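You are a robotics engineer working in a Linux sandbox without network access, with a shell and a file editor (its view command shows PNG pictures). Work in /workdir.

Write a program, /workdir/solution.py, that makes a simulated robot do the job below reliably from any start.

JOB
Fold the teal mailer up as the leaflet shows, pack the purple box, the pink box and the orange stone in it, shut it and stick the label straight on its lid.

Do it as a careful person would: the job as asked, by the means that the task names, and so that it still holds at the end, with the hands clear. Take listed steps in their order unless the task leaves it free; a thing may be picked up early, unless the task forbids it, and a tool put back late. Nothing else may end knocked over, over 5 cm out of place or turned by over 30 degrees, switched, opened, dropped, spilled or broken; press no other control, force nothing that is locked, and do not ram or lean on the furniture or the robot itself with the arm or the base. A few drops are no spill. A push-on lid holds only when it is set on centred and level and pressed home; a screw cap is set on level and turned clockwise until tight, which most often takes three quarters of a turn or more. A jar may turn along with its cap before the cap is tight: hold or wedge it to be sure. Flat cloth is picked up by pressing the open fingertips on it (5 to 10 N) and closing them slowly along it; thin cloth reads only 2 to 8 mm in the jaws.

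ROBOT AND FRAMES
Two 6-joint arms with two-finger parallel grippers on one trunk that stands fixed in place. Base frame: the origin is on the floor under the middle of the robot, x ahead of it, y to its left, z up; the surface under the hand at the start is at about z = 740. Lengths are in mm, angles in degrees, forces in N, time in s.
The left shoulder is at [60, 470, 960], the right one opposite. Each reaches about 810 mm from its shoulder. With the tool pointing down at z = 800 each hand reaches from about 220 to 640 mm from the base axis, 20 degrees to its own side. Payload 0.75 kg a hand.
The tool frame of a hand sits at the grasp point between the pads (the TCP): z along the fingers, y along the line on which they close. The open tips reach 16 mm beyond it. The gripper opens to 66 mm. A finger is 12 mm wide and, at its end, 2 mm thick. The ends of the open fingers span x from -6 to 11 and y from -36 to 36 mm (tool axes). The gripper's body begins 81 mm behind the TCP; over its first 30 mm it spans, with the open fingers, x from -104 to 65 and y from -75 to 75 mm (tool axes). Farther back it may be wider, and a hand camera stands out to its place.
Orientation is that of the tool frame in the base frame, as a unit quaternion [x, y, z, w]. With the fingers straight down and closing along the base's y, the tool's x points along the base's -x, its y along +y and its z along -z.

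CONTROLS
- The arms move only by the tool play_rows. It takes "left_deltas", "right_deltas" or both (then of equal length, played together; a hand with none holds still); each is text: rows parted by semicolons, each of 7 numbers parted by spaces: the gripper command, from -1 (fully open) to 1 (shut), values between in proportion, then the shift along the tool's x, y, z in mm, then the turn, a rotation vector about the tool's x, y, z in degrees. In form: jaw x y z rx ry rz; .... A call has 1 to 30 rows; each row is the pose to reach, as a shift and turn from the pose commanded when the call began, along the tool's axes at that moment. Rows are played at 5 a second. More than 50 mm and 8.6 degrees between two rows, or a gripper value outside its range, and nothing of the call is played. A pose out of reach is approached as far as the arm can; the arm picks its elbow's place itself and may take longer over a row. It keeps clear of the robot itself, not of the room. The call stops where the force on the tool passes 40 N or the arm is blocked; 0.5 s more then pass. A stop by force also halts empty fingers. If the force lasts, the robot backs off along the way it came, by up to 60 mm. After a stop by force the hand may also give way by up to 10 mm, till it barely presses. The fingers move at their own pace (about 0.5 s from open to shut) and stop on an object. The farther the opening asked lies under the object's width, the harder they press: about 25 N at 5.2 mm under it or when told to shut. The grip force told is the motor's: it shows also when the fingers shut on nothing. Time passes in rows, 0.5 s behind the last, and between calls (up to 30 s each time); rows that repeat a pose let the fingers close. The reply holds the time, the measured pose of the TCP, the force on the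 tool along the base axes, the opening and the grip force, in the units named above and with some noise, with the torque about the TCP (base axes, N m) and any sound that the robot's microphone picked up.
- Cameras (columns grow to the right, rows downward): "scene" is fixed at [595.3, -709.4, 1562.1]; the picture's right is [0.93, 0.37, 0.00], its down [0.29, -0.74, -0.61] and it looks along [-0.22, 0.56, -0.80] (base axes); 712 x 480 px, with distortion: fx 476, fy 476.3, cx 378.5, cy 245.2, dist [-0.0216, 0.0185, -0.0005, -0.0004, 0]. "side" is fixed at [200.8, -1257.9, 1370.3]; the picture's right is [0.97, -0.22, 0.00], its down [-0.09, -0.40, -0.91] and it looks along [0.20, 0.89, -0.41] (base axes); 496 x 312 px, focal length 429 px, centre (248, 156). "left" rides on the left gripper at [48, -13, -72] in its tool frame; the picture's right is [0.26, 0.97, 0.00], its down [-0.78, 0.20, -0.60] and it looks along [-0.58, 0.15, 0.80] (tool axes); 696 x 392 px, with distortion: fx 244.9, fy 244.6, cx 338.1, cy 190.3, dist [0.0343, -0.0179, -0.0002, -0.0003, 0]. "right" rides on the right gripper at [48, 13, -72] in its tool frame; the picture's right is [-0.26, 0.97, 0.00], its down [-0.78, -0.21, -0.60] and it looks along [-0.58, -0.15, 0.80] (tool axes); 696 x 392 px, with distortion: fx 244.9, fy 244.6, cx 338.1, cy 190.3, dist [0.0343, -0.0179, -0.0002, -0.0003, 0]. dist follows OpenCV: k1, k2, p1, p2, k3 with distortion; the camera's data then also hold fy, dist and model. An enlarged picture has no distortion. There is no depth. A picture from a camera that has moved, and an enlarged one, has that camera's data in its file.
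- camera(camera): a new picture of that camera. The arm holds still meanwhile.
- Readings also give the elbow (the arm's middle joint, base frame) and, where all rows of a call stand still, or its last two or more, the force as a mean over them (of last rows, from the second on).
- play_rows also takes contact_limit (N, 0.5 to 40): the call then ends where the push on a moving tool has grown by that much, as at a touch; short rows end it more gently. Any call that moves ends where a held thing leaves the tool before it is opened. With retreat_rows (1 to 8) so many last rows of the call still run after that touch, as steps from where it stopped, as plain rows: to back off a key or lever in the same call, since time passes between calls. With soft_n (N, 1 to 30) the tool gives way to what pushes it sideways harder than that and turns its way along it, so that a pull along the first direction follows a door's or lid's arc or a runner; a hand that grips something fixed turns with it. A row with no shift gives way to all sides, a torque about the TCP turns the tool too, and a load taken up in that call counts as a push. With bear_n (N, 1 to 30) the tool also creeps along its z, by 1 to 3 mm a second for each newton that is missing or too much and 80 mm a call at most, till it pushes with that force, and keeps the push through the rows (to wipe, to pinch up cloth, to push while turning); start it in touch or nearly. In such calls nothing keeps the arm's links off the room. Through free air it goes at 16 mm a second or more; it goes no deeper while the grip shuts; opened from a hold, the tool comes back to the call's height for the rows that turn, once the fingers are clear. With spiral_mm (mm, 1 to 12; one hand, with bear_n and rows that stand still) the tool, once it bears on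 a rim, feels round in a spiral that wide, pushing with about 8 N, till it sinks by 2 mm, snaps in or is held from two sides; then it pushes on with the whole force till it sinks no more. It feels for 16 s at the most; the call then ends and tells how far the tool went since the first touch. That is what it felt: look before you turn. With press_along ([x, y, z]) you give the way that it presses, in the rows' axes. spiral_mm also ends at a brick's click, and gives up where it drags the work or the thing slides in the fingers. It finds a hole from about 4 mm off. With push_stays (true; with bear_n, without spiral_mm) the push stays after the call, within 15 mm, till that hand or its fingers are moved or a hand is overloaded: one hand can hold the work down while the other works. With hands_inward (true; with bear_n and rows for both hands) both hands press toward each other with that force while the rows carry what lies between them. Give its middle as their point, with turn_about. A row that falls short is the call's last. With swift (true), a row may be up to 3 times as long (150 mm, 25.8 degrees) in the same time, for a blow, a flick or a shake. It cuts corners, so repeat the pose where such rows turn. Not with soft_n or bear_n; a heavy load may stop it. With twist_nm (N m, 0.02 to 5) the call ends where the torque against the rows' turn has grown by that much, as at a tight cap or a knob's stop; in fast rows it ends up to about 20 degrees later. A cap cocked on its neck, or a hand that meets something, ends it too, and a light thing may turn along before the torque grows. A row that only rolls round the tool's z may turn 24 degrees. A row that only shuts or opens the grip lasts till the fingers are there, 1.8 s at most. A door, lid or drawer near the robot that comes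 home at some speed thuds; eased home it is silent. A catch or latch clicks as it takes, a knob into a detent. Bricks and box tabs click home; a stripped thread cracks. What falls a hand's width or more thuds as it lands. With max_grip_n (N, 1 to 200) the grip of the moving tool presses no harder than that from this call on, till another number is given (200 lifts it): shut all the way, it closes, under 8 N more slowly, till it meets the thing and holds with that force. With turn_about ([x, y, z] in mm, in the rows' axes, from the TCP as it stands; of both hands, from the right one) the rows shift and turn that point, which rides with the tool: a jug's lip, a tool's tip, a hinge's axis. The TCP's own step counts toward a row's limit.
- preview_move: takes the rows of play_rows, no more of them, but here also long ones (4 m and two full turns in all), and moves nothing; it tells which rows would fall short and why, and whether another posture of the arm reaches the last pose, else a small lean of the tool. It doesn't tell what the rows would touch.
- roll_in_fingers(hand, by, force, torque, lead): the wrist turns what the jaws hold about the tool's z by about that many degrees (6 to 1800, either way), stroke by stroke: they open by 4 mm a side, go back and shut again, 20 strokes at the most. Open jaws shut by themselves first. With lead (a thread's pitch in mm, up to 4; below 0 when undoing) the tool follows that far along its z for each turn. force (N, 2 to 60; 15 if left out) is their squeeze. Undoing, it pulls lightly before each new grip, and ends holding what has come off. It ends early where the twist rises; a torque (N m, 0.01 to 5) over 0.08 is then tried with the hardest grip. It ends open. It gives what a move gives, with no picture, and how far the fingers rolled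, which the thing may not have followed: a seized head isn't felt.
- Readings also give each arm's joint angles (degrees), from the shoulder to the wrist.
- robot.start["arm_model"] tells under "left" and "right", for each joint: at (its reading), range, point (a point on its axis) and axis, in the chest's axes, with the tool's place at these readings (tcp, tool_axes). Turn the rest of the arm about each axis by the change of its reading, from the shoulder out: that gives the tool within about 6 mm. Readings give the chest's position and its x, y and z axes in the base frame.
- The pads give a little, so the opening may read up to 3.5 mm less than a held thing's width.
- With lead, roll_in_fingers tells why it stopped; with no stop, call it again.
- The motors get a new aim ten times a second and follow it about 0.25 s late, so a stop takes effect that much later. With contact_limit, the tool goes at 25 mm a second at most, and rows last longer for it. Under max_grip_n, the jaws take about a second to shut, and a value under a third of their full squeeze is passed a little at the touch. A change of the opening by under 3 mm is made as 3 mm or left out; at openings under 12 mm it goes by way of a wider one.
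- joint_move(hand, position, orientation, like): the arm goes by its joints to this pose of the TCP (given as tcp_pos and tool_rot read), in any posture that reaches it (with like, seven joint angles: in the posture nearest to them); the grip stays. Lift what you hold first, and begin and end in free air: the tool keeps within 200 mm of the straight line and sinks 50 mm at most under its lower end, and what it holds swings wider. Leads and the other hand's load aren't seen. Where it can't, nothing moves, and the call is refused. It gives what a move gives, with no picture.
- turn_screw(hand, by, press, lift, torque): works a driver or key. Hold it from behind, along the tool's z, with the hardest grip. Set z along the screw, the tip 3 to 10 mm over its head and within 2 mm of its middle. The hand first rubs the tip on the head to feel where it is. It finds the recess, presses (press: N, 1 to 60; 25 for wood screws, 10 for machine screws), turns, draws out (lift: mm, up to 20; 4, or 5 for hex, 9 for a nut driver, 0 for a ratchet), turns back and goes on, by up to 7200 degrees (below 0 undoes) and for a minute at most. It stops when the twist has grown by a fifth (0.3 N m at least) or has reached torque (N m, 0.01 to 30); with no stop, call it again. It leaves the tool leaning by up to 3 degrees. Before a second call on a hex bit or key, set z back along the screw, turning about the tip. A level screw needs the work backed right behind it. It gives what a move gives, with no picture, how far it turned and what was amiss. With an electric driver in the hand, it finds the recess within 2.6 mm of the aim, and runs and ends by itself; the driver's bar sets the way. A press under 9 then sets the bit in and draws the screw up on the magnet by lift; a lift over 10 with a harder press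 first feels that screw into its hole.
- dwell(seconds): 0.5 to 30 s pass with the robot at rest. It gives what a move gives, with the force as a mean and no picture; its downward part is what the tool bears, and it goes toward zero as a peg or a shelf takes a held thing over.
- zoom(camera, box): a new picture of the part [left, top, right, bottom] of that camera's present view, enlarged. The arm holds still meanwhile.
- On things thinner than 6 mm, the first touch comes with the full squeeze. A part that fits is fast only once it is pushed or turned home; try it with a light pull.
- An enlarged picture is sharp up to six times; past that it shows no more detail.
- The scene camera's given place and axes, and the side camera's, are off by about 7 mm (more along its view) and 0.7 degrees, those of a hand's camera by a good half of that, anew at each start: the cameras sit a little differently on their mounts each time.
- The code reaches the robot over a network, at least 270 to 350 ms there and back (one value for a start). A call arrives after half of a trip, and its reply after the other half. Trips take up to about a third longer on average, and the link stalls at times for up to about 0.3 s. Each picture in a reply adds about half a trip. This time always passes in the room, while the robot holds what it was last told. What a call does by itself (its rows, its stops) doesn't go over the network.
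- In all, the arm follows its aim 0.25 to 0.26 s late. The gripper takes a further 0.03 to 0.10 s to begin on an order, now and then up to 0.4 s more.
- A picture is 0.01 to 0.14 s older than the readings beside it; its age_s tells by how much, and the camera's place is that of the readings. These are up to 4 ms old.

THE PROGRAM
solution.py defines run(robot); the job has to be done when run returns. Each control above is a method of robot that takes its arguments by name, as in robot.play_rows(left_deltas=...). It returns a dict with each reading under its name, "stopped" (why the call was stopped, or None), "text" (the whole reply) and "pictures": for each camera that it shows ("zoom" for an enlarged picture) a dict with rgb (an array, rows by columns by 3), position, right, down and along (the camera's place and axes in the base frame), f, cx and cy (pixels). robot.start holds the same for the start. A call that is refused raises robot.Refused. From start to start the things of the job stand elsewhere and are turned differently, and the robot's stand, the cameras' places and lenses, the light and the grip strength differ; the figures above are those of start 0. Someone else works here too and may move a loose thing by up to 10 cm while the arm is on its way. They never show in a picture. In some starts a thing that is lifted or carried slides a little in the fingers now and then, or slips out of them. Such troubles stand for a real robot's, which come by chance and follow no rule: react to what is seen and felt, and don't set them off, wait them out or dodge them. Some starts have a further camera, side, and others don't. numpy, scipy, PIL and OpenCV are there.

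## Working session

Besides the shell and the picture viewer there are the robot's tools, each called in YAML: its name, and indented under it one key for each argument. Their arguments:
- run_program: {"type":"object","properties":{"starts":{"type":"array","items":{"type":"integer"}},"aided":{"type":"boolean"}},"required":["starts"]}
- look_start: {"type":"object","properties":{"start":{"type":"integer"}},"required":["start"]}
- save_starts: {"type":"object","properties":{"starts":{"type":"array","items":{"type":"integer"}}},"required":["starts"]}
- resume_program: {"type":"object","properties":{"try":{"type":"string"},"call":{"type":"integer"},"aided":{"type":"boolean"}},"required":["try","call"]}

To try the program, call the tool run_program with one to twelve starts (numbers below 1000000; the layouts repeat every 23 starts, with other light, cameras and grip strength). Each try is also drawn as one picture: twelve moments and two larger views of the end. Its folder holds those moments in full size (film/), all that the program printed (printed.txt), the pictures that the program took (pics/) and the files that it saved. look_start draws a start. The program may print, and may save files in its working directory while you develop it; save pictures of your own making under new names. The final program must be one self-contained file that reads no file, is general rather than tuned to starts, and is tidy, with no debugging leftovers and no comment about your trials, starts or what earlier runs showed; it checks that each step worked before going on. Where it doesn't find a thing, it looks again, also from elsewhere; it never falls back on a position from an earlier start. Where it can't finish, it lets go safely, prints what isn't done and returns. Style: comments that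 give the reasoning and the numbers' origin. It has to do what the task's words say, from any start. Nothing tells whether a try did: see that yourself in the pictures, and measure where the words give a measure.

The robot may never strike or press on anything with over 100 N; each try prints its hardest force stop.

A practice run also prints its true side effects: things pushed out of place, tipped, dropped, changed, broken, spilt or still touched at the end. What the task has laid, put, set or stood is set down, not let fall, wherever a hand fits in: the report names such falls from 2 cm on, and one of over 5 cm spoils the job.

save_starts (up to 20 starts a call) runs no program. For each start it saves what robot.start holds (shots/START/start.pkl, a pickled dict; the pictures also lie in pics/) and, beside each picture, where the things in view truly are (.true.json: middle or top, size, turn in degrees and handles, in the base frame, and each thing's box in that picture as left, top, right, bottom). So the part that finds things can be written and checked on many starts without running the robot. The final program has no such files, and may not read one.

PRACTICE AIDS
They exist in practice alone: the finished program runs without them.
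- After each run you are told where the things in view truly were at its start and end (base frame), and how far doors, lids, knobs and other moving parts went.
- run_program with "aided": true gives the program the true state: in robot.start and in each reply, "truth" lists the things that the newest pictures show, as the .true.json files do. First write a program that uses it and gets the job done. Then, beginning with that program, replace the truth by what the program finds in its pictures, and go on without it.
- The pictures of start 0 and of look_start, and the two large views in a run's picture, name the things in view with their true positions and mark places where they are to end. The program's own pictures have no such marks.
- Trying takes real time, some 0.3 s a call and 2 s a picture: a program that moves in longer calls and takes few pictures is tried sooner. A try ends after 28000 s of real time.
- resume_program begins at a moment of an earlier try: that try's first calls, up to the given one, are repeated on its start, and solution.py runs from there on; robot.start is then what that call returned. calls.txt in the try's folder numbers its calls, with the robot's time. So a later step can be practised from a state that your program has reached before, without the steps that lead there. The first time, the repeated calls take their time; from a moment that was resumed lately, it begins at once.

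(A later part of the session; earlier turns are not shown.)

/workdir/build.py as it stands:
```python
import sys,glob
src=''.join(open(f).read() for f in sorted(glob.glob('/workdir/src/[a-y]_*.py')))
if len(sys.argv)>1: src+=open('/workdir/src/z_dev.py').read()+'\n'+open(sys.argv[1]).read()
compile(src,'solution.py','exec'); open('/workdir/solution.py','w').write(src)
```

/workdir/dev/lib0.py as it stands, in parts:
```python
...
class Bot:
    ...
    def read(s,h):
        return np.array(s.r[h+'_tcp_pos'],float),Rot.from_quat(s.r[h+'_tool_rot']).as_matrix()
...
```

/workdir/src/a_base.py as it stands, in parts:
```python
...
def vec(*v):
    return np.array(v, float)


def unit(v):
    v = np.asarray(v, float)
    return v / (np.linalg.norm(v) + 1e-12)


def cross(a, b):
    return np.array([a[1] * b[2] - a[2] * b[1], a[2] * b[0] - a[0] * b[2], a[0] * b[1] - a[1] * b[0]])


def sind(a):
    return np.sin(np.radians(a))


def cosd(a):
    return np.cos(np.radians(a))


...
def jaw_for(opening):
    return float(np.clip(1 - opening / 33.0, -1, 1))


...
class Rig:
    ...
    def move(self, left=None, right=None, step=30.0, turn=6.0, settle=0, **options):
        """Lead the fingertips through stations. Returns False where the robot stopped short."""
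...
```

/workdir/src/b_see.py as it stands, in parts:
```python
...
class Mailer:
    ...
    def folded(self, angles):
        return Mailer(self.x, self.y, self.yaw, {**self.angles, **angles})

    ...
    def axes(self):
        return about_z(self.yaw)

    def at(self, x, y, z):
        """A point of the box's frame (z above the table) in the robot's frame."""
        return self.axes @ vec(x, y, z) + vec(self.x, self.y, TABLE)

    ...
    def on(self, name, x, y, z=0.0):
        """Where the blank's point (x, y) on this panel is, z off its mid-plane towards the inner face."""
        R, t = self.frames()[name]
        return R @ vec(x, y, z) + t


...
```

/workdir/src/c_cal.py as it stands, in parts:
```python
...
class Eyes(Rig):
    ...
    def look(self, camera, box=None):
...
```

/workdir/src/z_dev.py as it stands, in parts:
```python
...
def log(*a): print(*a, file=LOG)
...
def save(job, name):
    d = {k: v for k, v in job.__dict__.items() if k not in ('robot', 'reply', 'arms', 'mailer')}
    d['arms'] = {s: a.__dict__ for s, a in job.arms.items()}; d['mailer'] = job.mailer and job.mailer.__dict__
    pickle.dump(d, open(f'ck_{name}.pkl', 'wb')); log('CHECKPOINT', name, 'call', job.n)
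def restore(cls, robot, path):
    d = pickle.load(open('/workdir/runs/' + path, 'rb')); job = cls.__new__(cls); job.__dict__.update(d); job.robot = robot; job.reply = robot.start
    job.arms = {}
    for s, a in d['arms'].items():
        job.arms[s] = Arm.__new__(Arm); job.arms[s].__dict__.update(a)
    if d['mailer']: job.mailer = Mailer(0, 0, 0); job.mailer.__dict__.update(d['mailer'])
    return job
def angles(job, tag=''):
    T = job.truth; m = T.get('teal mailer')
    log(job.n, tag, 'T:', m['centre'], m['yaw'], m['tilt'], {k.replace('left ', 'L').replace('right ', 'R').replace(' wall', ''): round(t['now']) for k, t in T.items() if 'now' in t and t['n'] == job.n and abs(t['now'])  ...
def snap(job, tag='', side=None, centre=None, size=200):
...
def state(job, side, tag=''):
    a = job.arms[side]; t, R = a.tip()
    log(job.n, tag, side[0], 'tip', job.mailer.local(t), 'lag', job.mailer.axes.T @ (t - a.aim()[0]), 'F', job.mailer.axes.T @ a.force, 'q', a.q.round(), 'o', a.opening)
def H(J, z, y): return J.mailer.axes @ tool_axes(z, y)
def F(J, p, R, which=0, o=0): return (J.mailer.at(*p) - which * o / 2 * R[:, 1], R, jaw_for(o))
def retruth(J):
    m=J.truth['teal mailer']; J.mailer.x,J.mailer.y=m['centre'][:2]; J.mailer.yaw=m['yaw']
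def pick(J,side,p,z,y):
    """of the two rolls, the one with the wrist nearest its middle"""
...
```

View /workdir/m.png

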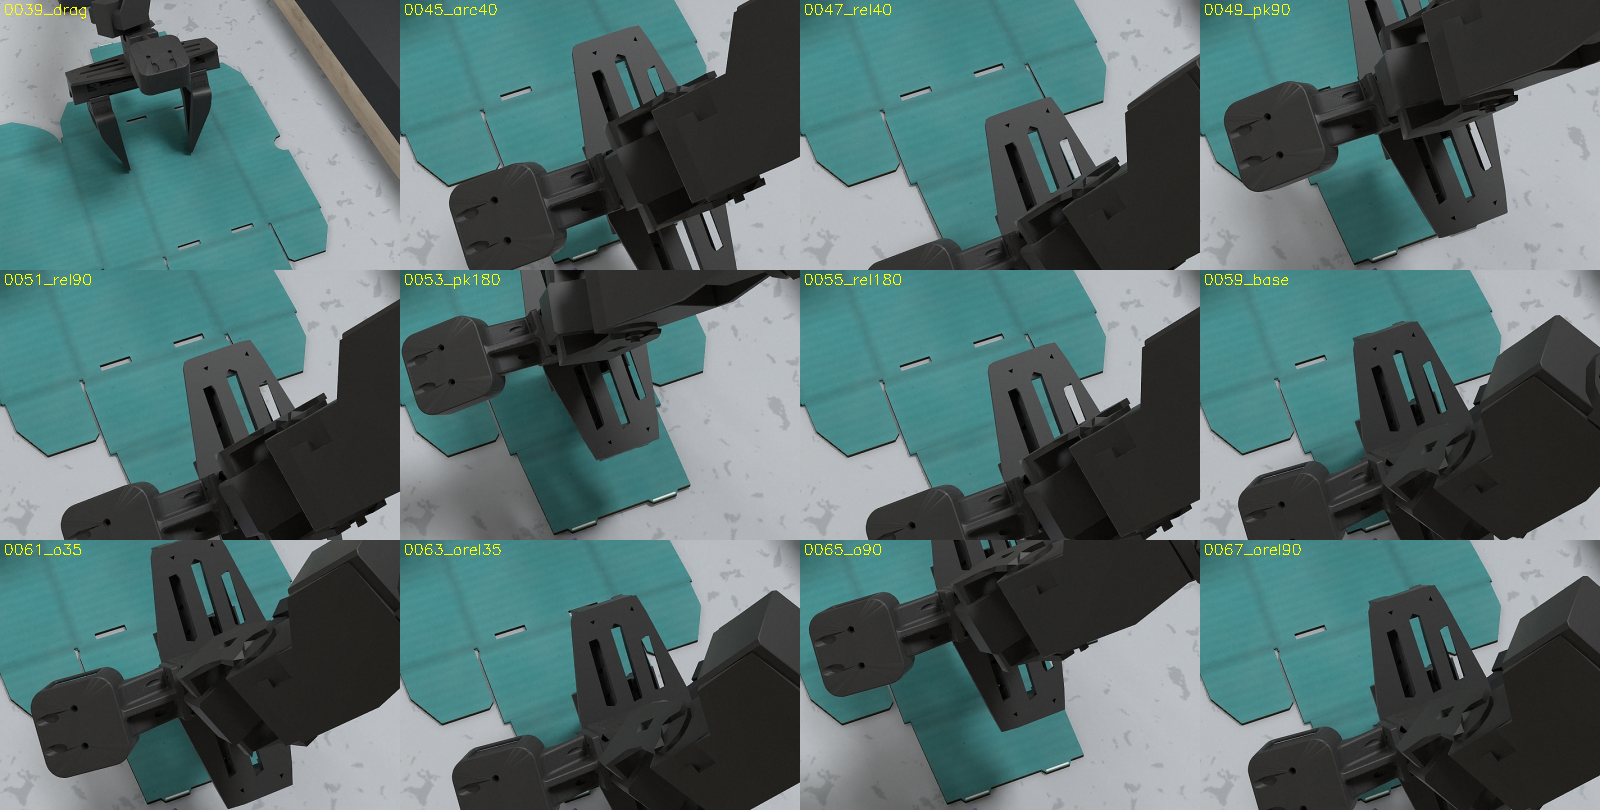

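```bash
cd /workdir && python3 - <<'E'
s=open('src/z_dev.py').read()
s+='''
def face(J,z,x):
    z=unit(z); return H(J,z,cross(z,np.array(x,float)))
'''
open('src/z_dev.py','w').write(s)
E
cat > x.py <<'E'
def run(robot):
    J=restore(Eyes,robot,'008_start22/ck_cal.pkl')
    RH=pick(J,'right',(10,0,0),[-.5,0,-1],[0,1,0])
    J.move(right=[F(J,(20,0,100),RH,0,66),F(J,(20,0,15),RH,0,66)],settle=1)
    J.move(right=[F(J,(20,0,1),RH,0,66)],free=False); state(J,'right'); snap(J,'hold')
    retruth(J)
    R=face(J,[0,0,-1],[1,0,0])
    J.move(left=[F(J,(-232,0,120),R),F(J,(-232,0,10),R)],settle=1); state(J,'left')
    J.move(left=[F(J,(-230,0,0),R)],free=False); state(J,'left')
    J.move(left=[F(J,(-214,0,0),R)],step=4,free=False); state(J,'left'); snap(J,'edge','left')
    def P(t,x,z,o=0): return (J.mailer.folded({'outer L':o,'top L':t/2,'inner L':t/2}).on('inner L',-x,0,z)+J.mailer.axes@vec(-5,0,-1.5),R,1)
    def arc(a,b,x,z): return [P(t,x,z) for t in np.linspace(a,b,int(abs(b-a)/8)+2)]
    c=J.mailer.at(-150,0,20)
    J.move(left=arc(0,20,209,0),free=False); state(J,'left',20); snap(J,f'arc20','left')
    J.move(left=arc(20,50,209,0),free=False); state(J,'left',50); snap(J,f'arc50','left')
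    R=face(J,[.6,0,-1],[1,0,0])
    J.move(left=[F(J,(-228,0,40),R),F(J,(-228,0,6),R)]); snap(J,'rel50','left')
    for peak in (90,180):
        J.move(left=[F(J,(-220,0,5),R)]+arc(10,peak,204,-4),free=False); state(J,'left',peak); snap(J,f'pk{peak}','left')
        J.move(left=arc(peak,40,204,-4)+[F(J,(-225,0,25),R)]); snap(J,f'rel{peak}','left')
    save(J,'hem')
    J.move(left=[F(J,(-175,0,10),R)],settle=1)
    J.move(left=[F(J,(-170,0,4),R),F(J,(-150,0,4),R)],step=5,free=False); state(J,'left'); snap(J,'base','left')
    def Q(o,x,z): return (J.mailer.folded({'outer L':o}).on('outer L',-x,0,z),R,1)
    J.move(left=[Q(t,151,2) for t in np.linspace(0,35,6)],free=False); state(J,'left'); snap(J,'o35','left')
    J.move(left=[F(J,(-175,0,30),R),F(J,(-170,0,6),R)]); snap(J,'orel35','left')
    J.move(left=[F(J,(-150,0,6),R)]+[Q(t,138,-6) for t in np.linspace(15,90,11)],free=False); state(J,'left'); snap(J,'o90','left')
    J.move(left=[Q(t,138,-6) for t in np.linspace(90,30,8)]+[F(J,(-170,0,20),R)]); snap(J,'orel90','left')
    save(J,'outer')
E
python3 build.py x.py
```

```text
(no output)
```

resume_program:
  try: "runs/008_start22"
  call: 34
  aided: true

```text
start 22: the program ran to its end; ended at 128 s after 35 calls; force stops 0; side effects: parcel is still touched; picture: runs/013_start22/film.png
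truly, at the start (base frame, mm): teal mailer middle [352.0, -22.0, 741.0], turned -92.0 degrees; purple box middle [481.0, 242.0, 748.0], turned -166.0 degrees; teal mailer inside top [356.0, -22.0, 743.0], turned -92.0 degrees; pink box middle [259.0, -388.0, 748.0], turned -93.0 degrees; orange stone middle [404.0, -512.0, 749.0], turned -100.0 degrees; label middle [342.0, -363.0, 815.0], turned -90.0 degrees; label feeder middle [379.0, -364.0, 777.0], turned -90.0 degrees; teal mailer right inner wall middle [347.0, -209.0, 741.0], turned to 0.0 degrees (shut 90.0, open 0.0); teal mailer front wall middle [271.0, -20.0, 741.0], turned to -0.0 degrees (shut 90.0, open 0.0); teal mailer right wall top middle [348.0, -177.0, 741.0], turned to 0.0 degrees (shut 90.0, open 0.0); teal mailer left front ear middle [275.0, 93.0, 741.0], turned to -0.0 degrees (shut 90.0, open 0.0); teal mailer left outer wall middle [355.0, 100.0, 741.0], turned to -0.0 degrees (shut 90.0, open 0.0); teal mailer right outer wall middle [349.0, -145.0, 741.0], turned to -0.0 degrees (shut 90.0, open 0.0); teal mailer left wall top middle [356.0, 133.0, 741.0], turned to 0.0 degrees (shut 90.0, open 0.0); teal mailer right front ear middle [269.0, -133.0, 741.0], turned to -0.0 degrees (shut 90.0, open 0.0); teal mailer back wall middle [434.0, -24.0, 741.0], turned to -0.0 degrees (shut 90.0, open 0.0)
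truly, at the end (base frame, mm): teal mailer middle [356.0, -20.0, 741.0], turned -93.0 degrees; purple box middle [481.0, 242.0, 748.0], turned -166.0 degrees; teal mailer inside top [360.0, -21.0, 743.0], turned -93.0 degrees; pink box middle [259.0, -388.0, 748.0], turned -93.0 degrees; orange stone middle [404.0, -512.0, 749.0], turned -100.0 degrees; label middle [342.0, -363.0, 815.0], turned -90.0 degrees; teal mailer left inner wall middle [366.0, 166.0, 742.0], turned to 0.1 degrees (shut 90.0, open 0.0); teal mailer left wall top middle [364.0, 134.0, 742.0], turned to -0.0 degrees (shut 90.0, open 0.0); teal mailer left outer wall middle [362.0, 102.0, 742.0], turned to 0.0 degrees (shut 90.0, open 0.0); teal mailer back wall middle [438.0, -25.0, 741.0], turned to -0.0 degrees (shut 90.0, open 0.0); teal mailer front wall middle [275.0, -16.0, 742.0], turned to 0.0 degrees (shut 90.0, open 0.0); teal mailer right outer wall middle [350.0, -143.0, 742.0], turned to 0.0 degrees (shut 90.0, open 0.0); teal mailer left front ear middle [282.0, 96.0, 742.0], turned to 0.0 degrees (shut 90.0, open 0.0); teal mailer left back ear middle [442.0, 88.0, 742.0], turned to 0.0 degrees (shut 90.0, open 0.0); teal mailer right back ear middle [431.0, -137.0, 742.0], turned to 0.0 degrees (shut 90.0, open 0.0); teal mailer right front ear middle [271.0, -129.0, 742.0], turned to 0.0 degrees (shut 90.0, open 0.0)
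truly, parts that move: teal mailer right inner wall turns from 90 (shut) to 0 (open) degrees: 0 at the start, 0 to 0 on the way, 0 at the end; teal mailer front wall turns from 90 (shut) to 0 (open) degrees: -0 at the start, -0 to -0 on the way, 0 at the end; teal mailer right wall top turns from 90 (shut) to 0 (open) degrees: 0 at the start, 0 to 0 on the way, -0 at the end; teal mailer left front ear turns from 90 (shut) to 0 (open) degrees: -0 at the start, -0 to -0 on the way, 0 at the end; teal mailer left outer wall turns from 90 (shut) to 0 (open) degrees: -0 at the start, -0 to 0.4 on the way, 0 at the end; teal mailer right outer wall turns from 90 (shut) to 0 (open) degrees: -0 at the start, -0 to -0 on the way, 0 at the end; teal mailer left wall top turns from 90 (shut) to 0 (open) degrees: 0 at the start, -0.1 to 1.2 on the way, -0 at the end; teal mailer right front ear turns from 90 (shut) to 0 (open) degrees: -0 at the start, -0 to -0 on the way, 0 at the end
```

```bash
cd /workdir && ./L 4 400
```

```text
/workdir/runs/013_start22
37  r tip [17.5  4.5  7.3] lag [-2.5  4.5  6.3] F [ 5.9 -4.1 10.5] q [ 49.  39.  97.  37.  27. -71.] o 66.0
38 hold T: [353.0, -20.0, 741.0] -92.0 0 {}
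40  l tip [-229.9   -0.2    9.1] lag [ 2.1 -0.2 -0.9] F [1.2 1.1 1.2] q [ 41.  29. 110.   1.  40. 130.] o 0.0
41  l tip [-227.2    1.3    0.8] lag [2.8 1.3 0.8] F [-2.2 -3.6  3.3] q [ 41.  31. 109.   1.  39. 130.] o 0.0
42  l tip [-223.6    3.2    0.3] lag [-9.6  3.2  0.3] F [-13.   -7.7  10.9] q [ 41.  32. 107.   1.  41. 131.] o 0.0
43 edge T: [355.0, -20.0, 741.0] -92.0 0 {}
44 20 l tip [-208.4   -0.5   19.8] lag [ 2.4 -0.5  1.2] F [-0.1 -1.5 -3. ] q [ 43.  29. 106.   1.  43. 132.] o 0.0
45 arc20 T: [355.0, -20.0, 741.0] -92.0 0 {'Linner': 1, 'Lwall top': 1}
46 50 l tip [-193.3    0.9   43. ] lag [1.9 0.9 1.2] F [-1.2  0.6 -2.4] q [ 45.  28. 103.   1.  48. 134.] o 0.0
47 arc50 T: [355.0, -20.0, 741.0] -92.0 0 {'Linner': 1, 'Lwall top': 1}
49 rel50 T: [355.0, -20.0, 741.0] -92.0 0 {'Linner': 1, 'Lwall top': 1}
50 90 l tip [-163.5   -2.2   51.3] lag [ 1.7 -2.2  0.7] F [-2.8 -2.3  1.5] q [ 36.  25. 116.  54.  32.  80.] o 0.0
51 pk90 T: [355.0, -20.0, 741.0] -92.0 0 {}
53 rel90 T: [355.0, -20.0, 741.0] -92.0 0 {}
54 180 l tip [-109.2   -0.3   11.7] lag [ 1.3 -0.3  0.8] F [-3.4 -3.   2.9] q [ 42.  34. 108.  57.  27.  83.] o 0.0
55 pk180 T: [356.0, -20.0, 741.0] -92.0 0 {}
57 rel180 T: [356.0, -20.0, 741.0] -92.0 0 {}
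CHECKPOINT hem call 57
60  l tip [-156.     6.3    5.1] lag [-6.   6.3  1.1] F [-9.7 -5.6  7.7] q [ 36.  33. 114.  63.  28.  72.] o 0.0
61 base T: [356.0, -20.0, 741.0] -93.0 0 {}
62  l tip [-137.2    0.1   37.4] lag [2.2 0.1 1.2] F [ 0.4 -1.3 -4.2] q [ 39.  29. 112.  55.  30.  82.] o 0.0
63 o35 T: [356.0, -21.0, 741.0] -93.0 0 {}
65 orel35 T: [356.0, -21.0, 741.0] -93.0 0 {}
66  l tip [-99.2  -2.2  46.4] lag [ 0.1 -2.2  0.2] F [-3.1 -4.4  1.5] q [ 43.  30. 107.  50.  30.  92.] o 0.0
67 o90 T: [356.0, -21.0, 741.0] -93.0 0 {}
69 orel90 T: [356.0, -20.0, 741.0] -93.0 0 {}
CHECKPOINT outer call 69
```

View /workdir/m.png

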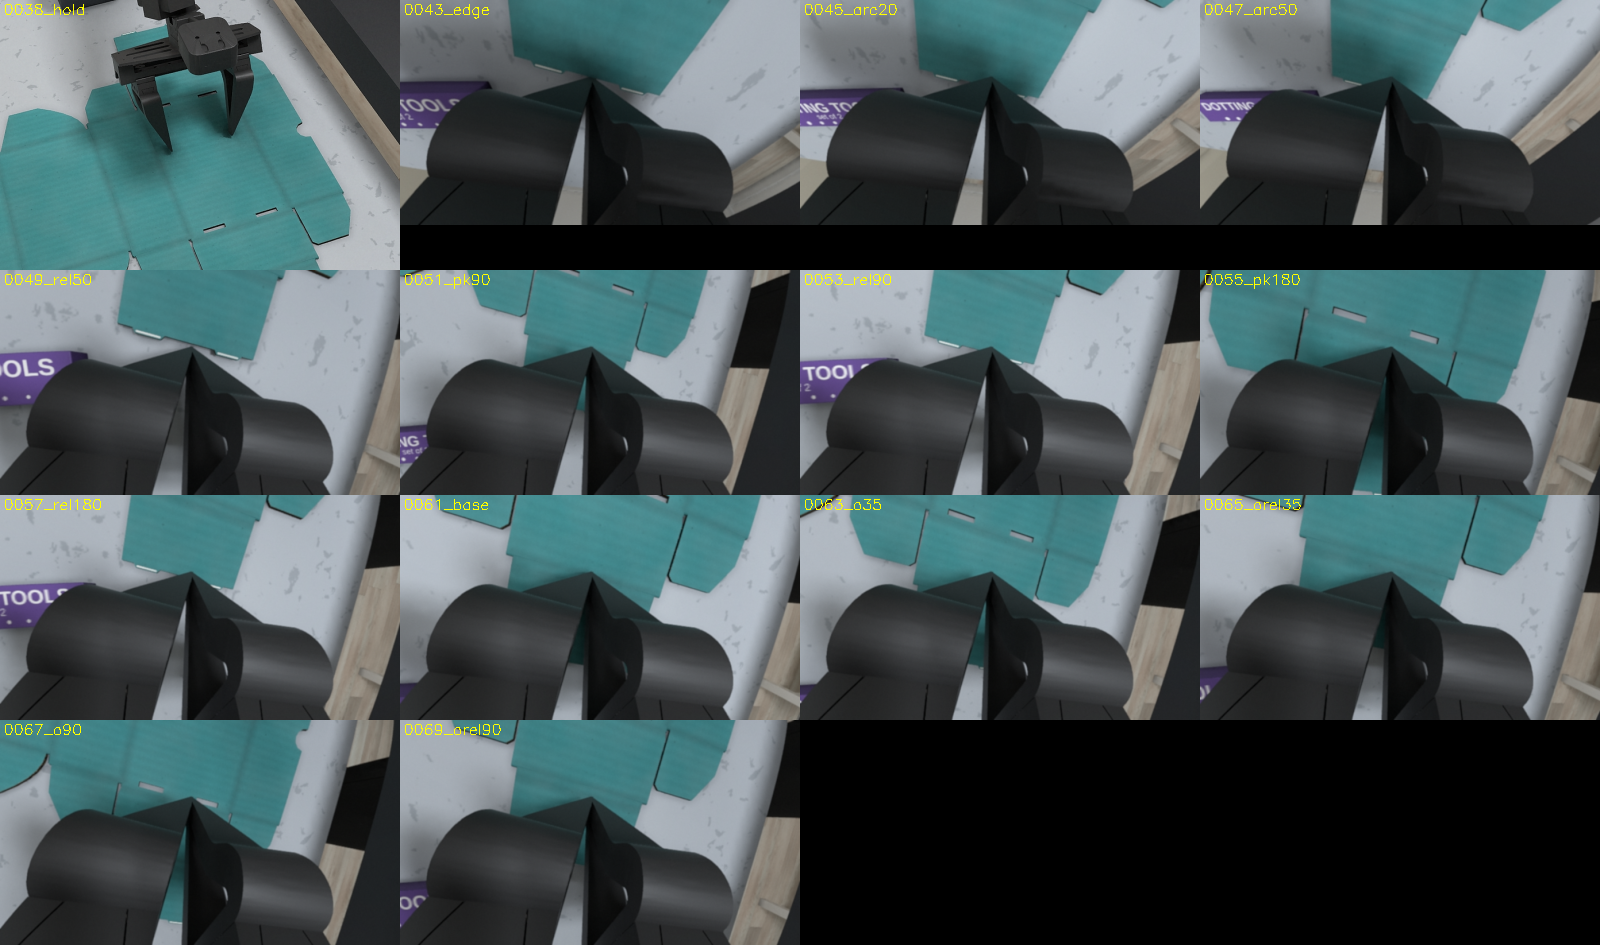

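```bash
cd /workdir && cat > x.py <<'E'
def run(robot):
    J=restore(Eyes,robot,'008_start22/ck_cal.pkl')
    RH=pick(J,'right',(10,0,0),[-.5,0,-1],[0,1,0])
    J.move(right=[F(J,(20,0,100),RH,0,66),F(J,(20,0,15),RH,0,66)],settle=1)
    J.move(right=[F(J,(20,0,1),RH,0,66)],free=False); state(J,'right'); snap(J,'hold')
    retruth(J)
    def zoom(tag):
        v=J.look('left',[270,90,410,190]); os.makedirs('s',exist_ok=True); cv2.imwrite(f's/{J.n:04d}_{tag}.png', v.rgb[..., ::-1]); angles(J,tag)
    R=face(J,[0,0,-1],[1,0,0])
    J.move(left=[F(J,(-228,0,120),R),F(J,(-228,0,10),R)],settle=1); state(J,'left')
    J.move(left=[F(J,(-228,0,0),R)],free=False); state(J,'left'); zoom('down')
    J.move(left=[F(J,(-214,0,0),R)],step=4,free=False); state(J,'left')
    for z in (1,2,3,4,6,9,13,20):
        J.move(left=[F(J,(-214+z*z/120,0,z),R)],step=1,free=False); state(J,'left',z); zoom(f'z{z}')
    # jaw rake on the back ear
    R=H(J,[0,0,-1],[-1,0,0])
    J.move(left=[F(J,(-220,0,70),R),F(J,(-150,74,70),R),F(J,(-150,74,8),R)],settle=1); state(J,'left')
    J.move(left=[F(J,(-150,74,1.5),R)],step=2,free=False); state(J,'left'); zoom('jaw0')
    J.move(left=[F(J,(-150,74,1.5),R)[:2]+(jaw_for(26),)]*3,free=False); state(J,'left'); zoom('jaw26')
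    for z in (3,6,12,20):
        J.move(left=[F(J,(-150+z*z/100,74,z),R)[:2]],step=1.5,free=False); state(J,'left',z); zoom(f'e{z}')
E
python3 build.py x.py
```

```text
(no output)
```

resume_program:
  try: "runs/008_start22"
  call: 34
  aided: true

```text
start 22: the program ran to its end; ended at 120 s after 39 calls; force stops 0; side effects: parcel is still touched; picture: runs/014_start22/film.png
truly, at the start (base frame, mm): teal mailer middle [352.0, -22.0, 741.0], turned -92.0 degrees; purple box middle [481.0, 242.0, 748.0], turned -166.0 degrees; teal mailer inside top [356.0, -22.0, 743.0], turned -92.0 degrees; pink box middle [259.0, -388.0, 748.0], turned -93.0 degrees; orange stone middle [404.0, -512.0, 749.0], turned -100.0 degrees; label middle [342.0, -363.0, 815.0], turned -90.0 degrees; label feeder middle [379.0, -364.0, 777.0], turned -90.0 degrees; teal mailer right inner wall middle [347.0, -209.0, 741.0], turned to 0.0 degrees (shut 90.0, open 0.0); teal mailer front wall middle [271.0, -20.0, 741.0], turned to -0.0 degrees (shut 90.0, open 0.0); teal mailer right wall top middle [348.0, -177.0, 741.0], turned to 0.0 degrees (shut 90.0, open 0.0); teal mailer left front ear middle [275.0, 93.0, 741.0], turned to -0.0 degrees (shut 90.0, open 0.0); teal mailer left outer wall middle [355.0, 100.0, 741.0], turned to -0.0 degrees (shut 90.0, open 0.0); teal mailer right outer wall middle [349.0, -145.0, 741.0], turned to -0.0 degrees (shut 90.0, open 0.0); teal mailer left wall top middle [356.0, 133.0, 741.0], turned to 0.0 degrees (shut 90.0, open 0.0); teal mailer right front ear middle [269.0, -133.0, 741.0], turned to -0.0 degrees (shut 90.0, open 0.0); teal mailer back wall middle [434.0, -24.0, 741.0], turned to -0.0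 degrees (shut 90.0, open 0.0)
truly, at the end (base frame, mm): teal mailer middle [357.0, -22.0, 741.0], turned -94.0 degrees; purple box middle [481.0, 242.0, 748.0], turned -166.0 degrees; teal mailer inside top [361.0, -22.0, 743.0], turned -94.0 degrees; pink box middle [259.0, -388.0, 748.0], turned -93.0 degrees; orange stone middle [404.0, -512.0, 749.0], turned -100.0 degrees; label middle [342.0, -363.0, 815.0], turned -90.0 degrees; teal mailer left back ear middle [444.0, 86.0, 742.0], turned to 0.4 degrees (shut 90.0, open 0.0); teal mailer left wall top middle [367.0, 132.0, 742.0], turned to 1.1 degrees (shut 90.0, open 0.0); teal mailer left outer wall middle [365.0, 100.0, 742.0], turned to 0.3 degrees (shut 90.0, open 0.0); teal mailer back wall middle [439.0, -27.0, 741.0], turned to -0.0 degrees (shut 90.0, open 0.0); teal mailer left inner wall middle [369.0, 164.0, 743.0], turned to 1.2 degrees (shut 90.0, open 0.0); teal mailer front wall middle [276.0, -17.0, 742.0], turned to 0.0 degrees (shut 90.0, open 0.0); teal mailer right outer wall middle [349.0, -144.0, 742.0], turned to 0.0 degrees (shut 90.0, open 0.0); teal mailer left lid wing middle [525.0, 71.0, 742.0], turned to 0.0 degrees (shut 90.0, open 0.0); teal mailer right back ear middle [430.0, -140.0, 742.0], turned to 0.0 degrees (shut 90.0, open 0.0); teal mailer right front ear middle [270.0, -130.0, 742.0], turned to 0.0 degrees (shut 90.0, open 0.0)
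truly, parts that move: teal mailer right inner wall turns from 90 (shut) to 0 (open) degrees: 0 at the start, 0 to 0 on the way, 0 at the end; teal mailer front wall turns from 90 (shut) to 0 (open) degrees: -0 at the start, -0 to -0 on the way, 0 at the end; teal mailer right wall top turns from 90 (shut) to 0 (open) degrees: 0 at the start, 0 to 0 on the way, 0 at the end; teal mailer left front ear turns from 90 (shut) to 0 (open) degrees: -0 at the start, -0 to -0 on the way, 0 at the end; teal mailer left outer wall turns from 90 (shut) to 0 (open) degrees: -0 at the start, -0 to 2.7 on the way, 0.3 at the end; teal mailer right outer wall turns from 90 (shut) to 0 (open) degrees: -0 at the start, -0 to -0 on the way, 0 at the end; teal mailer left wall top turns from 90 (shut) to 0 (open) degrees: 0 at the start, 0 to 1.3 on the way, 1.1 at the end; teal mailer right front ear turns from 90 (shut) to 0 (open) degrees: -0 at the start, -0 to -0 on the way, 0 at the end
```

```bash
cd /workdir && ./L 4 400
```

```text
/workdir/runs/014_start22
37  r tip [17.1  4.1  7.2] lag [-2.9  4.1  6.2] F [ 6.1 -4.6 11.1] q [ 49.  39.  97.  38.  27. -71.] o 66.0
38 hold T: [353.0, -20.0, 741.0] -92.0 0 {}
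40  l tip [-225.6    0.3    9.6] lag [ 2.4  0.3 -0.4] F [1.4 1.3 1.2] q [ 41.  30. 109.   2.  40. 130.] o 0.0
41  l tip [-226.8   -0.5    0.1] lag [ 1.2 -0.5  0.1] F [-0.4 -0.2  6.5] q [ 41.  31. 110.   2.  39. 130.] o 0.0
42 down T: [354.0, -20.0, 741.0] -92.0 0 {}
43  l tip [-222.7    3.     0.1] lag [-8.7  3.   0.1] F [-9.1 -6.3  5.8] q [ 42.  32. 107.   1.  41. 132.] o 0.0
44 1 l tip [-222.4    3.5    0.4] lag [-8.4  3.5 -0.6] F [-8.  -1.2 -2.9] q [ 42.  32. 107.   1.  41. 132.] o 0.0
45 z1 T: [355.0, -21.0, 741.0] -92.0 0 {}
46 2 l tip [-222.6    4.2    1.2] lag [-8.6  4.2 -0.8] F [-8.4 -0.7 -3. ] q [ 42.  32. 107.   0.  41. 132.] o 0.0
47 z2 T: [355.0, -21.0, 741.0] -92.0 0 {}
48 3 l tip [-222.2    4.5    1.7] lag [-8.3  4.5 -1.3] F [-7.1 -0.9 -4.1] q [ 41.  32. 107.   1.  41. 132.] o 0.0
49 z3 T: [355.0, -21.0, 741.0] -92.0 0 {}
50 4 l tip [-221.8    4.9    2.7] lag [-8.   4.9 -1.3] F [-5.7  1.  -4.4] q [ 41.  32. 107.   1.  41. 132.] o 0.0
51 z4 T: [355.0, -21.0, 741.0] -92.0 0 {'Louter': 1}
52 6 l tip [-222.     4.9    4.8] lag [-8.3  4.9 -1.2] F [-5.3  2.  -5. ] q [ 41.  31. 107.   1.  41. 132.] o 0.0
53 z6 T: [356.0, -21.0, 741.0] -93.0 0 {'Louter': 2}
54 9 l tip [-221.8    5.4    7.6] lag [-8.4  5.4 -1.4] F [-4.4  0.4 -3.1] q [ 41.  31. 107.   1.  41. 132.] o 0.0
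55 z9 T: [356.0, -22.0, 741.0] -93.0 0 {'Lwall top': 1, 'Louter': 3}
56 13 l tip [-210.4   -0.4   13.6] lag [ 2.2 -0.4  0.6] F [ 0.2  0.  -4.3] q [ 43.  30. 107.   1.  42. 132.] o 0.0
57 z13 T: [356.0, -22.0, 741.0] -93.0 0 {'Linner': 1, 'Lwall top': 1}
58 20 l tip [-208.7    0.6   21.4] lag [2.  0.7 1.4] F [ 0.  -0.3 -3.8] q [ 43.  29. 106.   1.  43. 132.] o 0.0
59 z20 T: [356.0, -21.0, 741.0] -93.0 0 {'Linner': 1, 'Lwall top': 1}
61  l tip [-148.8   73.2    6.8] lag [ 1.2 -0.8 -1.2] F [-4.4 -5.   1.4] q [43. 46. 77.  1. 57. 42.] o 0.0
62  l tip [-147.4   75.5    1.6] lag [2.6 1.5 0.1] F [-2.7 -3.5  2. ] q [43. 46. 77.  1. 56. 42.] o 0.0
63 jaw0 T: [356.0, -21.0, 741.0] -93.0 0 {'Linner': 1, 'Lwall top': 1}
64  l tip [-151.7   79.3    1. ] lag [-1.7  5.3 -0.5] F [-5.9 -4.9  2.9] q [42. 47. 77.  1. 56. 42.] o 25.6
65 jaw26 T: [357.0, -22.0, 741.0] -93.0 0 {'Linner': 1, 'Lwall top': 1}
66 3 l tip [-151.8   79.4    1.4] lag [-1.8  5.4 -1.6] F [ 1.5  2.5 -3.7] q [42. 47. 77.  1. 56. 42.] o 25.6
67 e3 T: [357.0, -22.0, 741.0] -93.0 0 {'Linner': 1, 'Lwall top': 1}
68 6 l tip [-152.1   79.1    4.3] lag [-2.4  5.1 -1.7] F [ 0.6  4.2 -3.6] q [42. 46. 77.  1. 56. 42.] o 25.6
69 e6 T: [357.0, -22.0, 741.0] -93.0 0 {'Linner': 1, 'Lwall top': 1, 'Lback ear': 4}
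70 12 l tip [-145.9   76.1   12.7] lag [2.7 2.1 0.7] F [ 3.2  4.8 -3.2] q [43. 45. 77.  1. 57. 42.] o 26.0
71 e12 T: [357.0, -22.0, 741.0] -94.0 0 {'Linner': 1, 'Lwall top': 1}
72 20 l tip [-145.9   73.6   18.1] lag [ 0.1 -0.4 -1.9] F [ 0.  -0.2 -3.5] q [43. 45. 76.  1. 58. 42.] o 26.0
73 e20 T: [357.0, -22.0, 741.0] -94.0 0 {'Linner': 1, 'Lwall top': 1}
```

View /workdir/m.png

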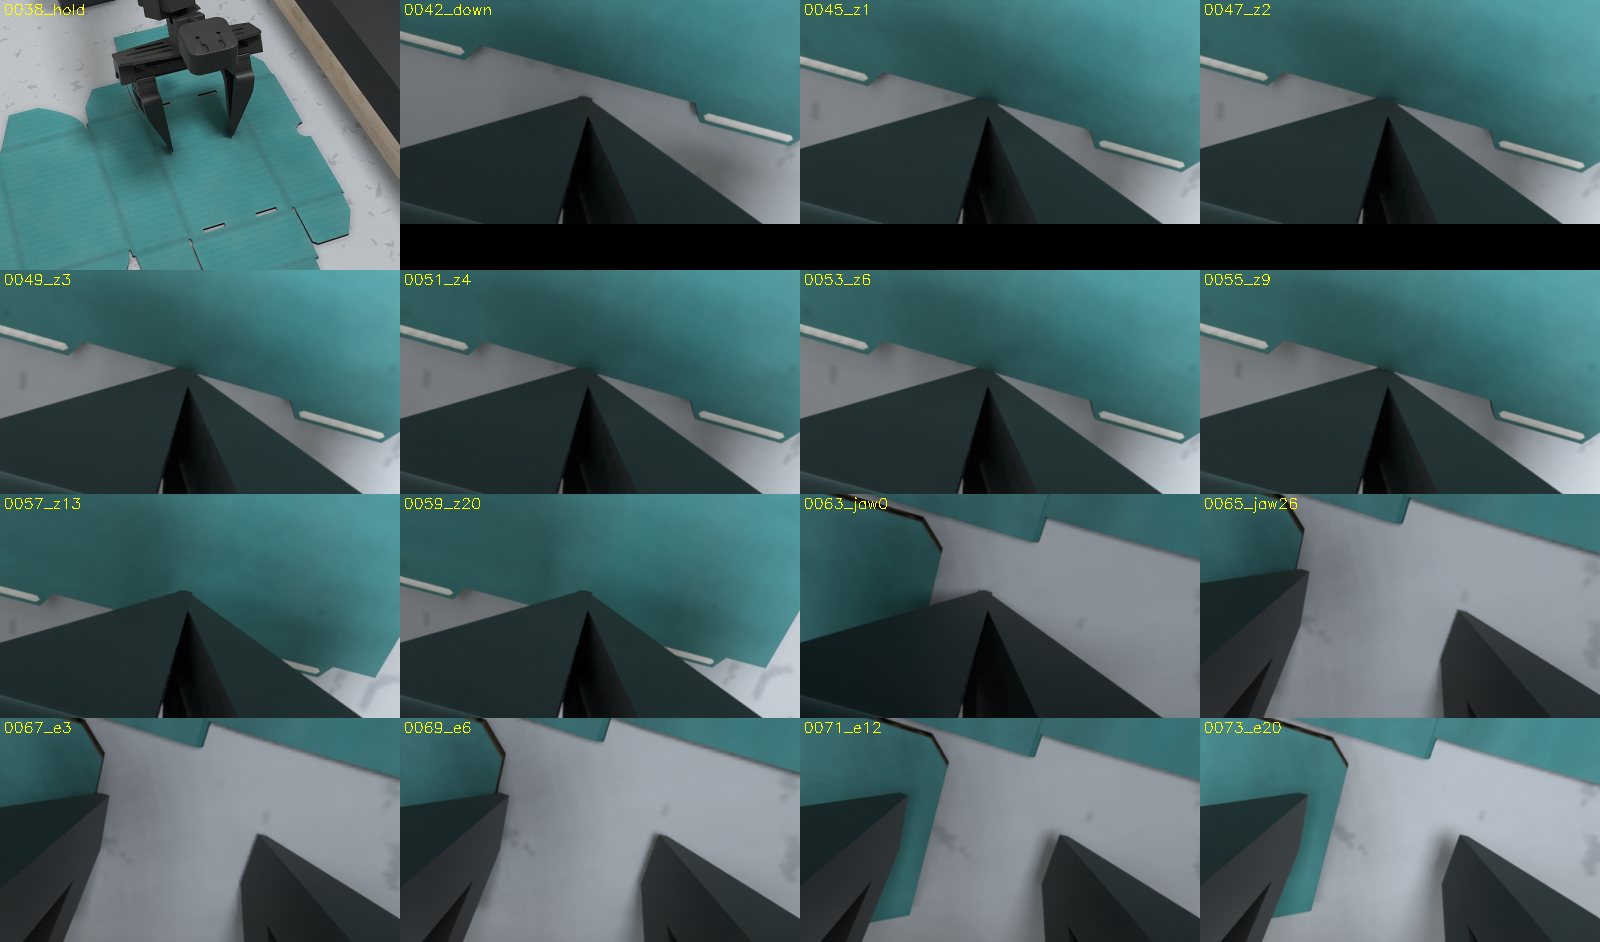

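```bash
cd /workdir && cat > x.py <<'E'
def run(robot):
    J=restore(Eyes,robot,'008_start22/ck_cal.pkl')
    RH=pick(J,'right',(10,0,0),[-.5,0,-1],[0,1,0])
    J.move(right=[F(J,(20,0,100),RH,0,66),F(J,(20,0,15),RH,0,66)],settle=1)
    J.move(right=[F(J,(20,0,1),RH,0,66)],free=False); state(J,'right'); snap(J,'hold')
    for name,Y,edge,crease,lean in (('inner L',0,215.2,140,10),('back ear L',75,139.5,90,25),('wing L',172,132,82,10),('front ear L',-75,139.5,90,40)):
        retruth(J)
        R=H(J,[sind(lean),0,-cosd(lean)],[-1,0,0]); r=edge-crease
        def S(x,z): return F(J,(x,Y,z),R,1,66)
        try:
            J.move(left=[S(-edge-8,80),S(-edge-8,9)],settle=1); state(J,'left',name)
            J.move(left=[S(-edge-8,0.5)],free=False); state(J,'left')
            J.move(left=[S(-edge+7,0.8)],step=4,free=False); state(J,'left')
            for a,b in ((0,15),(15,40)):
                J.move(left=[S(-crease-r*cosd(t)+7*cosd(t),0.8+r*sind(t)-3*sind(t)) for t in np.arange(a+5,b+1,5)],free=False); state(J,'left',b); snap(J,name[:5]+str(b),'left')
            J.move(left=[S(-edge-10,40)]); snap(J,'rel','left')
            J.move(left=[S(-edge-10,90)])
        except GiveUp as e: log(e)
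    save(J,'lifted')
E
python3 build.py x.py
```

```text
(no output)
```

resume_program:
  try: "runs/008_start22"
  call: 34
  aided: true

```text
start 22: the program ran to its end; ended at 118 s after 37 calls; force stops 0; side effects: parcel is still touched; picture: runs/015_start22/film.png
truly, at the start (base frame, mm): teal mailer middle [352.0, -22.0, 741.0], turned -92.0 degrees; purple box middle [481.0, 242.0, 748.0], turned -166.0 degrees; teal mailer inside top [356.0, -22.0, 743.0], turned -92.0 degrees; pink box middle [259.0, -388.0, 748.0], turned -93.0 degrees; orange stone middle [404.0, -512.0, 749.0], turned -100.0 degrees; label middle [342.0, -363.0, 815.0], turned -90.0 degrees; label feeder middle [379.0, -364.0, 777.0], turned -90.0 degrees; teal mailer right inner wall middle [347.0, -209.0, 741.0], turned to 0.0 degrees (shut 90.0, open 0.0); teal mailer front wall middle [271.0, -20.0, 741.0], turned to -0.0 degrees (shut 90.0, open 0.0); teal mailer right wall top middle [348.0, -177.0, 741.0], turned to 0.0 degrees (shut 90.0, open 0.0); teal mailer left front ear middle [275.0, 93.0, 741.0], turned to -0.0 degrees (shut 90.0, open 0.0); teal mailer left outer wall middle [355.0, 100.0, 741.0], turned to -0.0 degrees (shut 90.0, open 0.0); teal mailer right outer wall middle [349.0, -145.0, 741.0], turned to -0.0 degrees (shut 90.0, open 0.0); teal mailer left wall top middle [356.0, 133.0, 741.0], turned to 0.0 degrees (shut 90.0, open 0.0); teal mailer right front ear middle [269.0, -133.0, 741.0], turned to -0.0 degrees (shut 90.0, open 0.0); teal mailer back wall middle [434.0, -24.0, 741.0], turned to -0.0 degrees (shut 90.0, open 0.0)
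truly, at the end (base frame, mm): teal mailer middle [358.0, -23.0, 741.0], turned -93.0 degrees; purple box middle [481.0, 242.0, 748.0], turned -166.0 degrees; teal mailer inside top [362.0, -23.0, 743.0], turned -93.0 degrees; pink box middle [259.0, -388.0, 748.0], turned -93.0 degrees; orange stone middle [404.0, -512.0, 749.0], turned -100.0 degrees; label middle [342.0, -363.0, 815.0], turned -90.0 degrees; teal mailer back wall middle [439.0, -27.0, 742.0], turned to 0.0 degrees (shut 90.0, open 0.0); teal mailer front wall middle [277.0, -18.0, 742.0], turned to 0.0 degrees (shut 90.0, open 0.0); teal mailer right outer wall middle [351.0, -145.0, 741.0], turned to 0.0 degrees (shut 90.0, open 0.0); teal mailer right back ear middle [431.0, -140.0, 742.0], turned to 0.0 degrees (shut 90.0, open 0.0); teal mailer right front ear middle [271.0, -131.0, 742.0], turned to 0.0 degrees (shut 90.0, open 0.0); teal mailer left front ear middle [284.0, 95.0, 742.0], turned to 0.1 degrees (shut 90.0, open 0.0); teal mailer right wall top middle [349.0, -177.0, 741.0], turned to 0.0 degrees (shut 90.0, open 0.0); teal mailer left outer wall middle [365.0, 100.0, 742.0], turned to 0.0 degrees (shut 90.0, open 0.0); teal mailer left wall top middle [366.0, 132.0, 742.0], turned to 7.7 degrees (shut 90.0, open 0.0); teal mailer left inner wall middle [368.0, 163.0, 747.0], turned to 1.0 degrees (shut 90.0, open 0.0)
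truly, parts that move: teal mailer right inner wall turns from 90 (shut) to 0 (open) degrees: 0 at the start, 0 to 0 on the way, 0 at the end; teal mailer front wall turns from 90 (shut) to 0 (open) degrees: -0 at the start, -0 to -0 on the way, 0 at the end; teal mailer right wall top turns from 90 (shut) to 0 (open) degrees: 0 at the start, 0 to 0 on the way, 0 at the end; teal mailer left front ear turns from 90 (shut) to 0 (open) degrees: -0 at the start, -0 to 0.1 on the way, 0.1 at the end; teal mailer left outer wall turns from 90 (shut) to 0 (open) degrees: -0 at the start, -0 to 3.6 on the way, 0 at the end; teal mailer right outer wall turns from 90 (shut) to 0 (open) degrees: -0 at the start, -0 to -0 on the way, 0 at the end; teal mailer left wall top turns from 90 (shut) to 0 (open) degrees: 0 at the start, 0 to 26.3 on the way, 7.7 at the end; teal mailer right front ear turns from 90 (shut) to 0 (open) degrees: -0 at the start, -0 to -0 on the way, 0 at the end
```

```bash
cd /workdir && ./L 4 400
```

```text
/workdir/runs/015_start22
37  r tip [17.8  4.5  7.2] lag [-2.2  4.5  6.2] F [ 5.9 -4.2 10.3] q [ 49.  39.  97.  37.  27. -71.] o 66.0
38 hold T: [353.0, -20.0, 741.0] -92.0 0 {}
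40 inner L l tip [-190.    -0.3   13.1] lag [ 0.7 -0.3 -1.7] F [ 3.2  3.6 -4.1] q [ 41.  30. 109.  15.  35.  30.] o 66.0
41  l tip [-190.1   -0.3    6.5] lag [ 0.6 -0.3  0.3] F [-1.3 -0.9  9.7] q [ 41.  31. 109.  15.  34.  30.] o 66.0
42  l tip [-184.4    2.6    6.2] lag [-8.7  2.7 -0.4] F [-11.5  -7.2   8.3] q [ 42.  32. 106.  14.  36.  32.] o 66.0
43 15 l tip [-182.     4.7   23.3] lag [-8.6  4.8 -1.9] F [-5.3 -0.9 -3.3] q [ 42.  30. 106.  12.  39.  33.] o 66.0
44 inner15 T: [355.0, -21.0, 741.0] -92.0 0 {'Linner': 5, 'Lwall top': 6, 'Louter': 4}
45 40 l tip [-167.     5.7   52.2] lag [-7.2  5.8 -0.8] F [-5.2  0.6 -2.2] q [ 43.  27. 103.  11.  43.  37.] o 66.0
46 inner40 T: [355.0, -21.0, 741.0] -92.0 0 {'Linner': 16, 'Lwall top': 26, 'Louter': 3}
48 rel T: [355.0, -21.0, 741.0] -92.0 0 {'Lwall top': 8}
51 back ear L l tip [-118.1   73.5   19.7] lag [-0.5 -1.5 -3.2] F [ 0.7  0.  -3.1] q [37. 41. 88. 33. 40. 14.] o 66.0
52  l tip [-115.9   75.2   15.1] lag [1.7 0.2 0.6] F [-1.2 -0.8  4.9] q [37. 42. 88. 34. 39. 13.] o 66.0
53  l tip [-109.5   79.5   14.7] lag [-6.9  4.5 -0.1] F [-7.  -5.9  3.7] q [38. 43. 85. 32. 40. 16.] o 66.0
54 15 l tip [-108.2   80.6   23. ] lag [-7.   5.6 -3.7] F [-1.3  3.5 -3. ] q [38. 42. 85. 31. 41. 16.] o 66.0
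55 back 15 T: [357.0, -22.0, 741.0] -94.0 0 {'Lwall top': 8, 'Lback ear': 11}
56 40 l tip [-92.4  73.5  41.7] lag [ 0.3 -1.5 -2.9] F [ 0.2  0.2 -3. ] q [40. 41. 83. 30. 43. 20.] o 66.0
57 back 40 T: [357.0, -22.0, 741.0] -94.0 0 {'Lwall top': 8}
59 rel T: [357.0, -22.0, 741.0] -94.0 0 {'Lwall top': 8}
the left hand cannot reach [536.  73. 826.]
62 front ear L l tip [-121.2  -76.2   30.7] lag [ 1.1 -1.2  0.4] F [1.9 0.2 1.7] q [ 44.  27. 125.  91.  29. -42.] o 66.0
63  l tip [-120.2  -75.1   23.5] lag [ 2.  -0.1  1.8] F [-3.5 -4.   5.3] q [ 44.  28. 125.  93.  29. -44.] o 66.0
64  l tip [-115.6  -69.9   23.3] lag [-8.4  5.1  1.2] F [-16.5 -10.1  15.1] q [ 44.  29. 123.  92.  28. -40.] o 66.0
65 15 l tip [-106.4  -75.8   34.6] lag [-0.6 -0.8  0.6] F [ 2.9  3.3 -4. ] q [ 46.  27. 123.  89.  28. -38.] o 66.0
66 front15 T: [358.0, -23.0, 741.0] -93.0 0 {'Lwall top': 8}
67 40 l tip [-97.  -72.7  55.2] lag [0.3 2.3 3.3] F [-0.5 -1.2 -3.3] q [ 47.  24. 121.  83.  28. -30.] o 66.0
68 front40 T: [358.0, -23.0, 741.0] -93.0 0 {'Lwall top': 8}
70 rel T: [358.0, -23.0, 741.0] -93.0 0 {'Lwall top': 8}
CHECKPOINT lifted call 71
```

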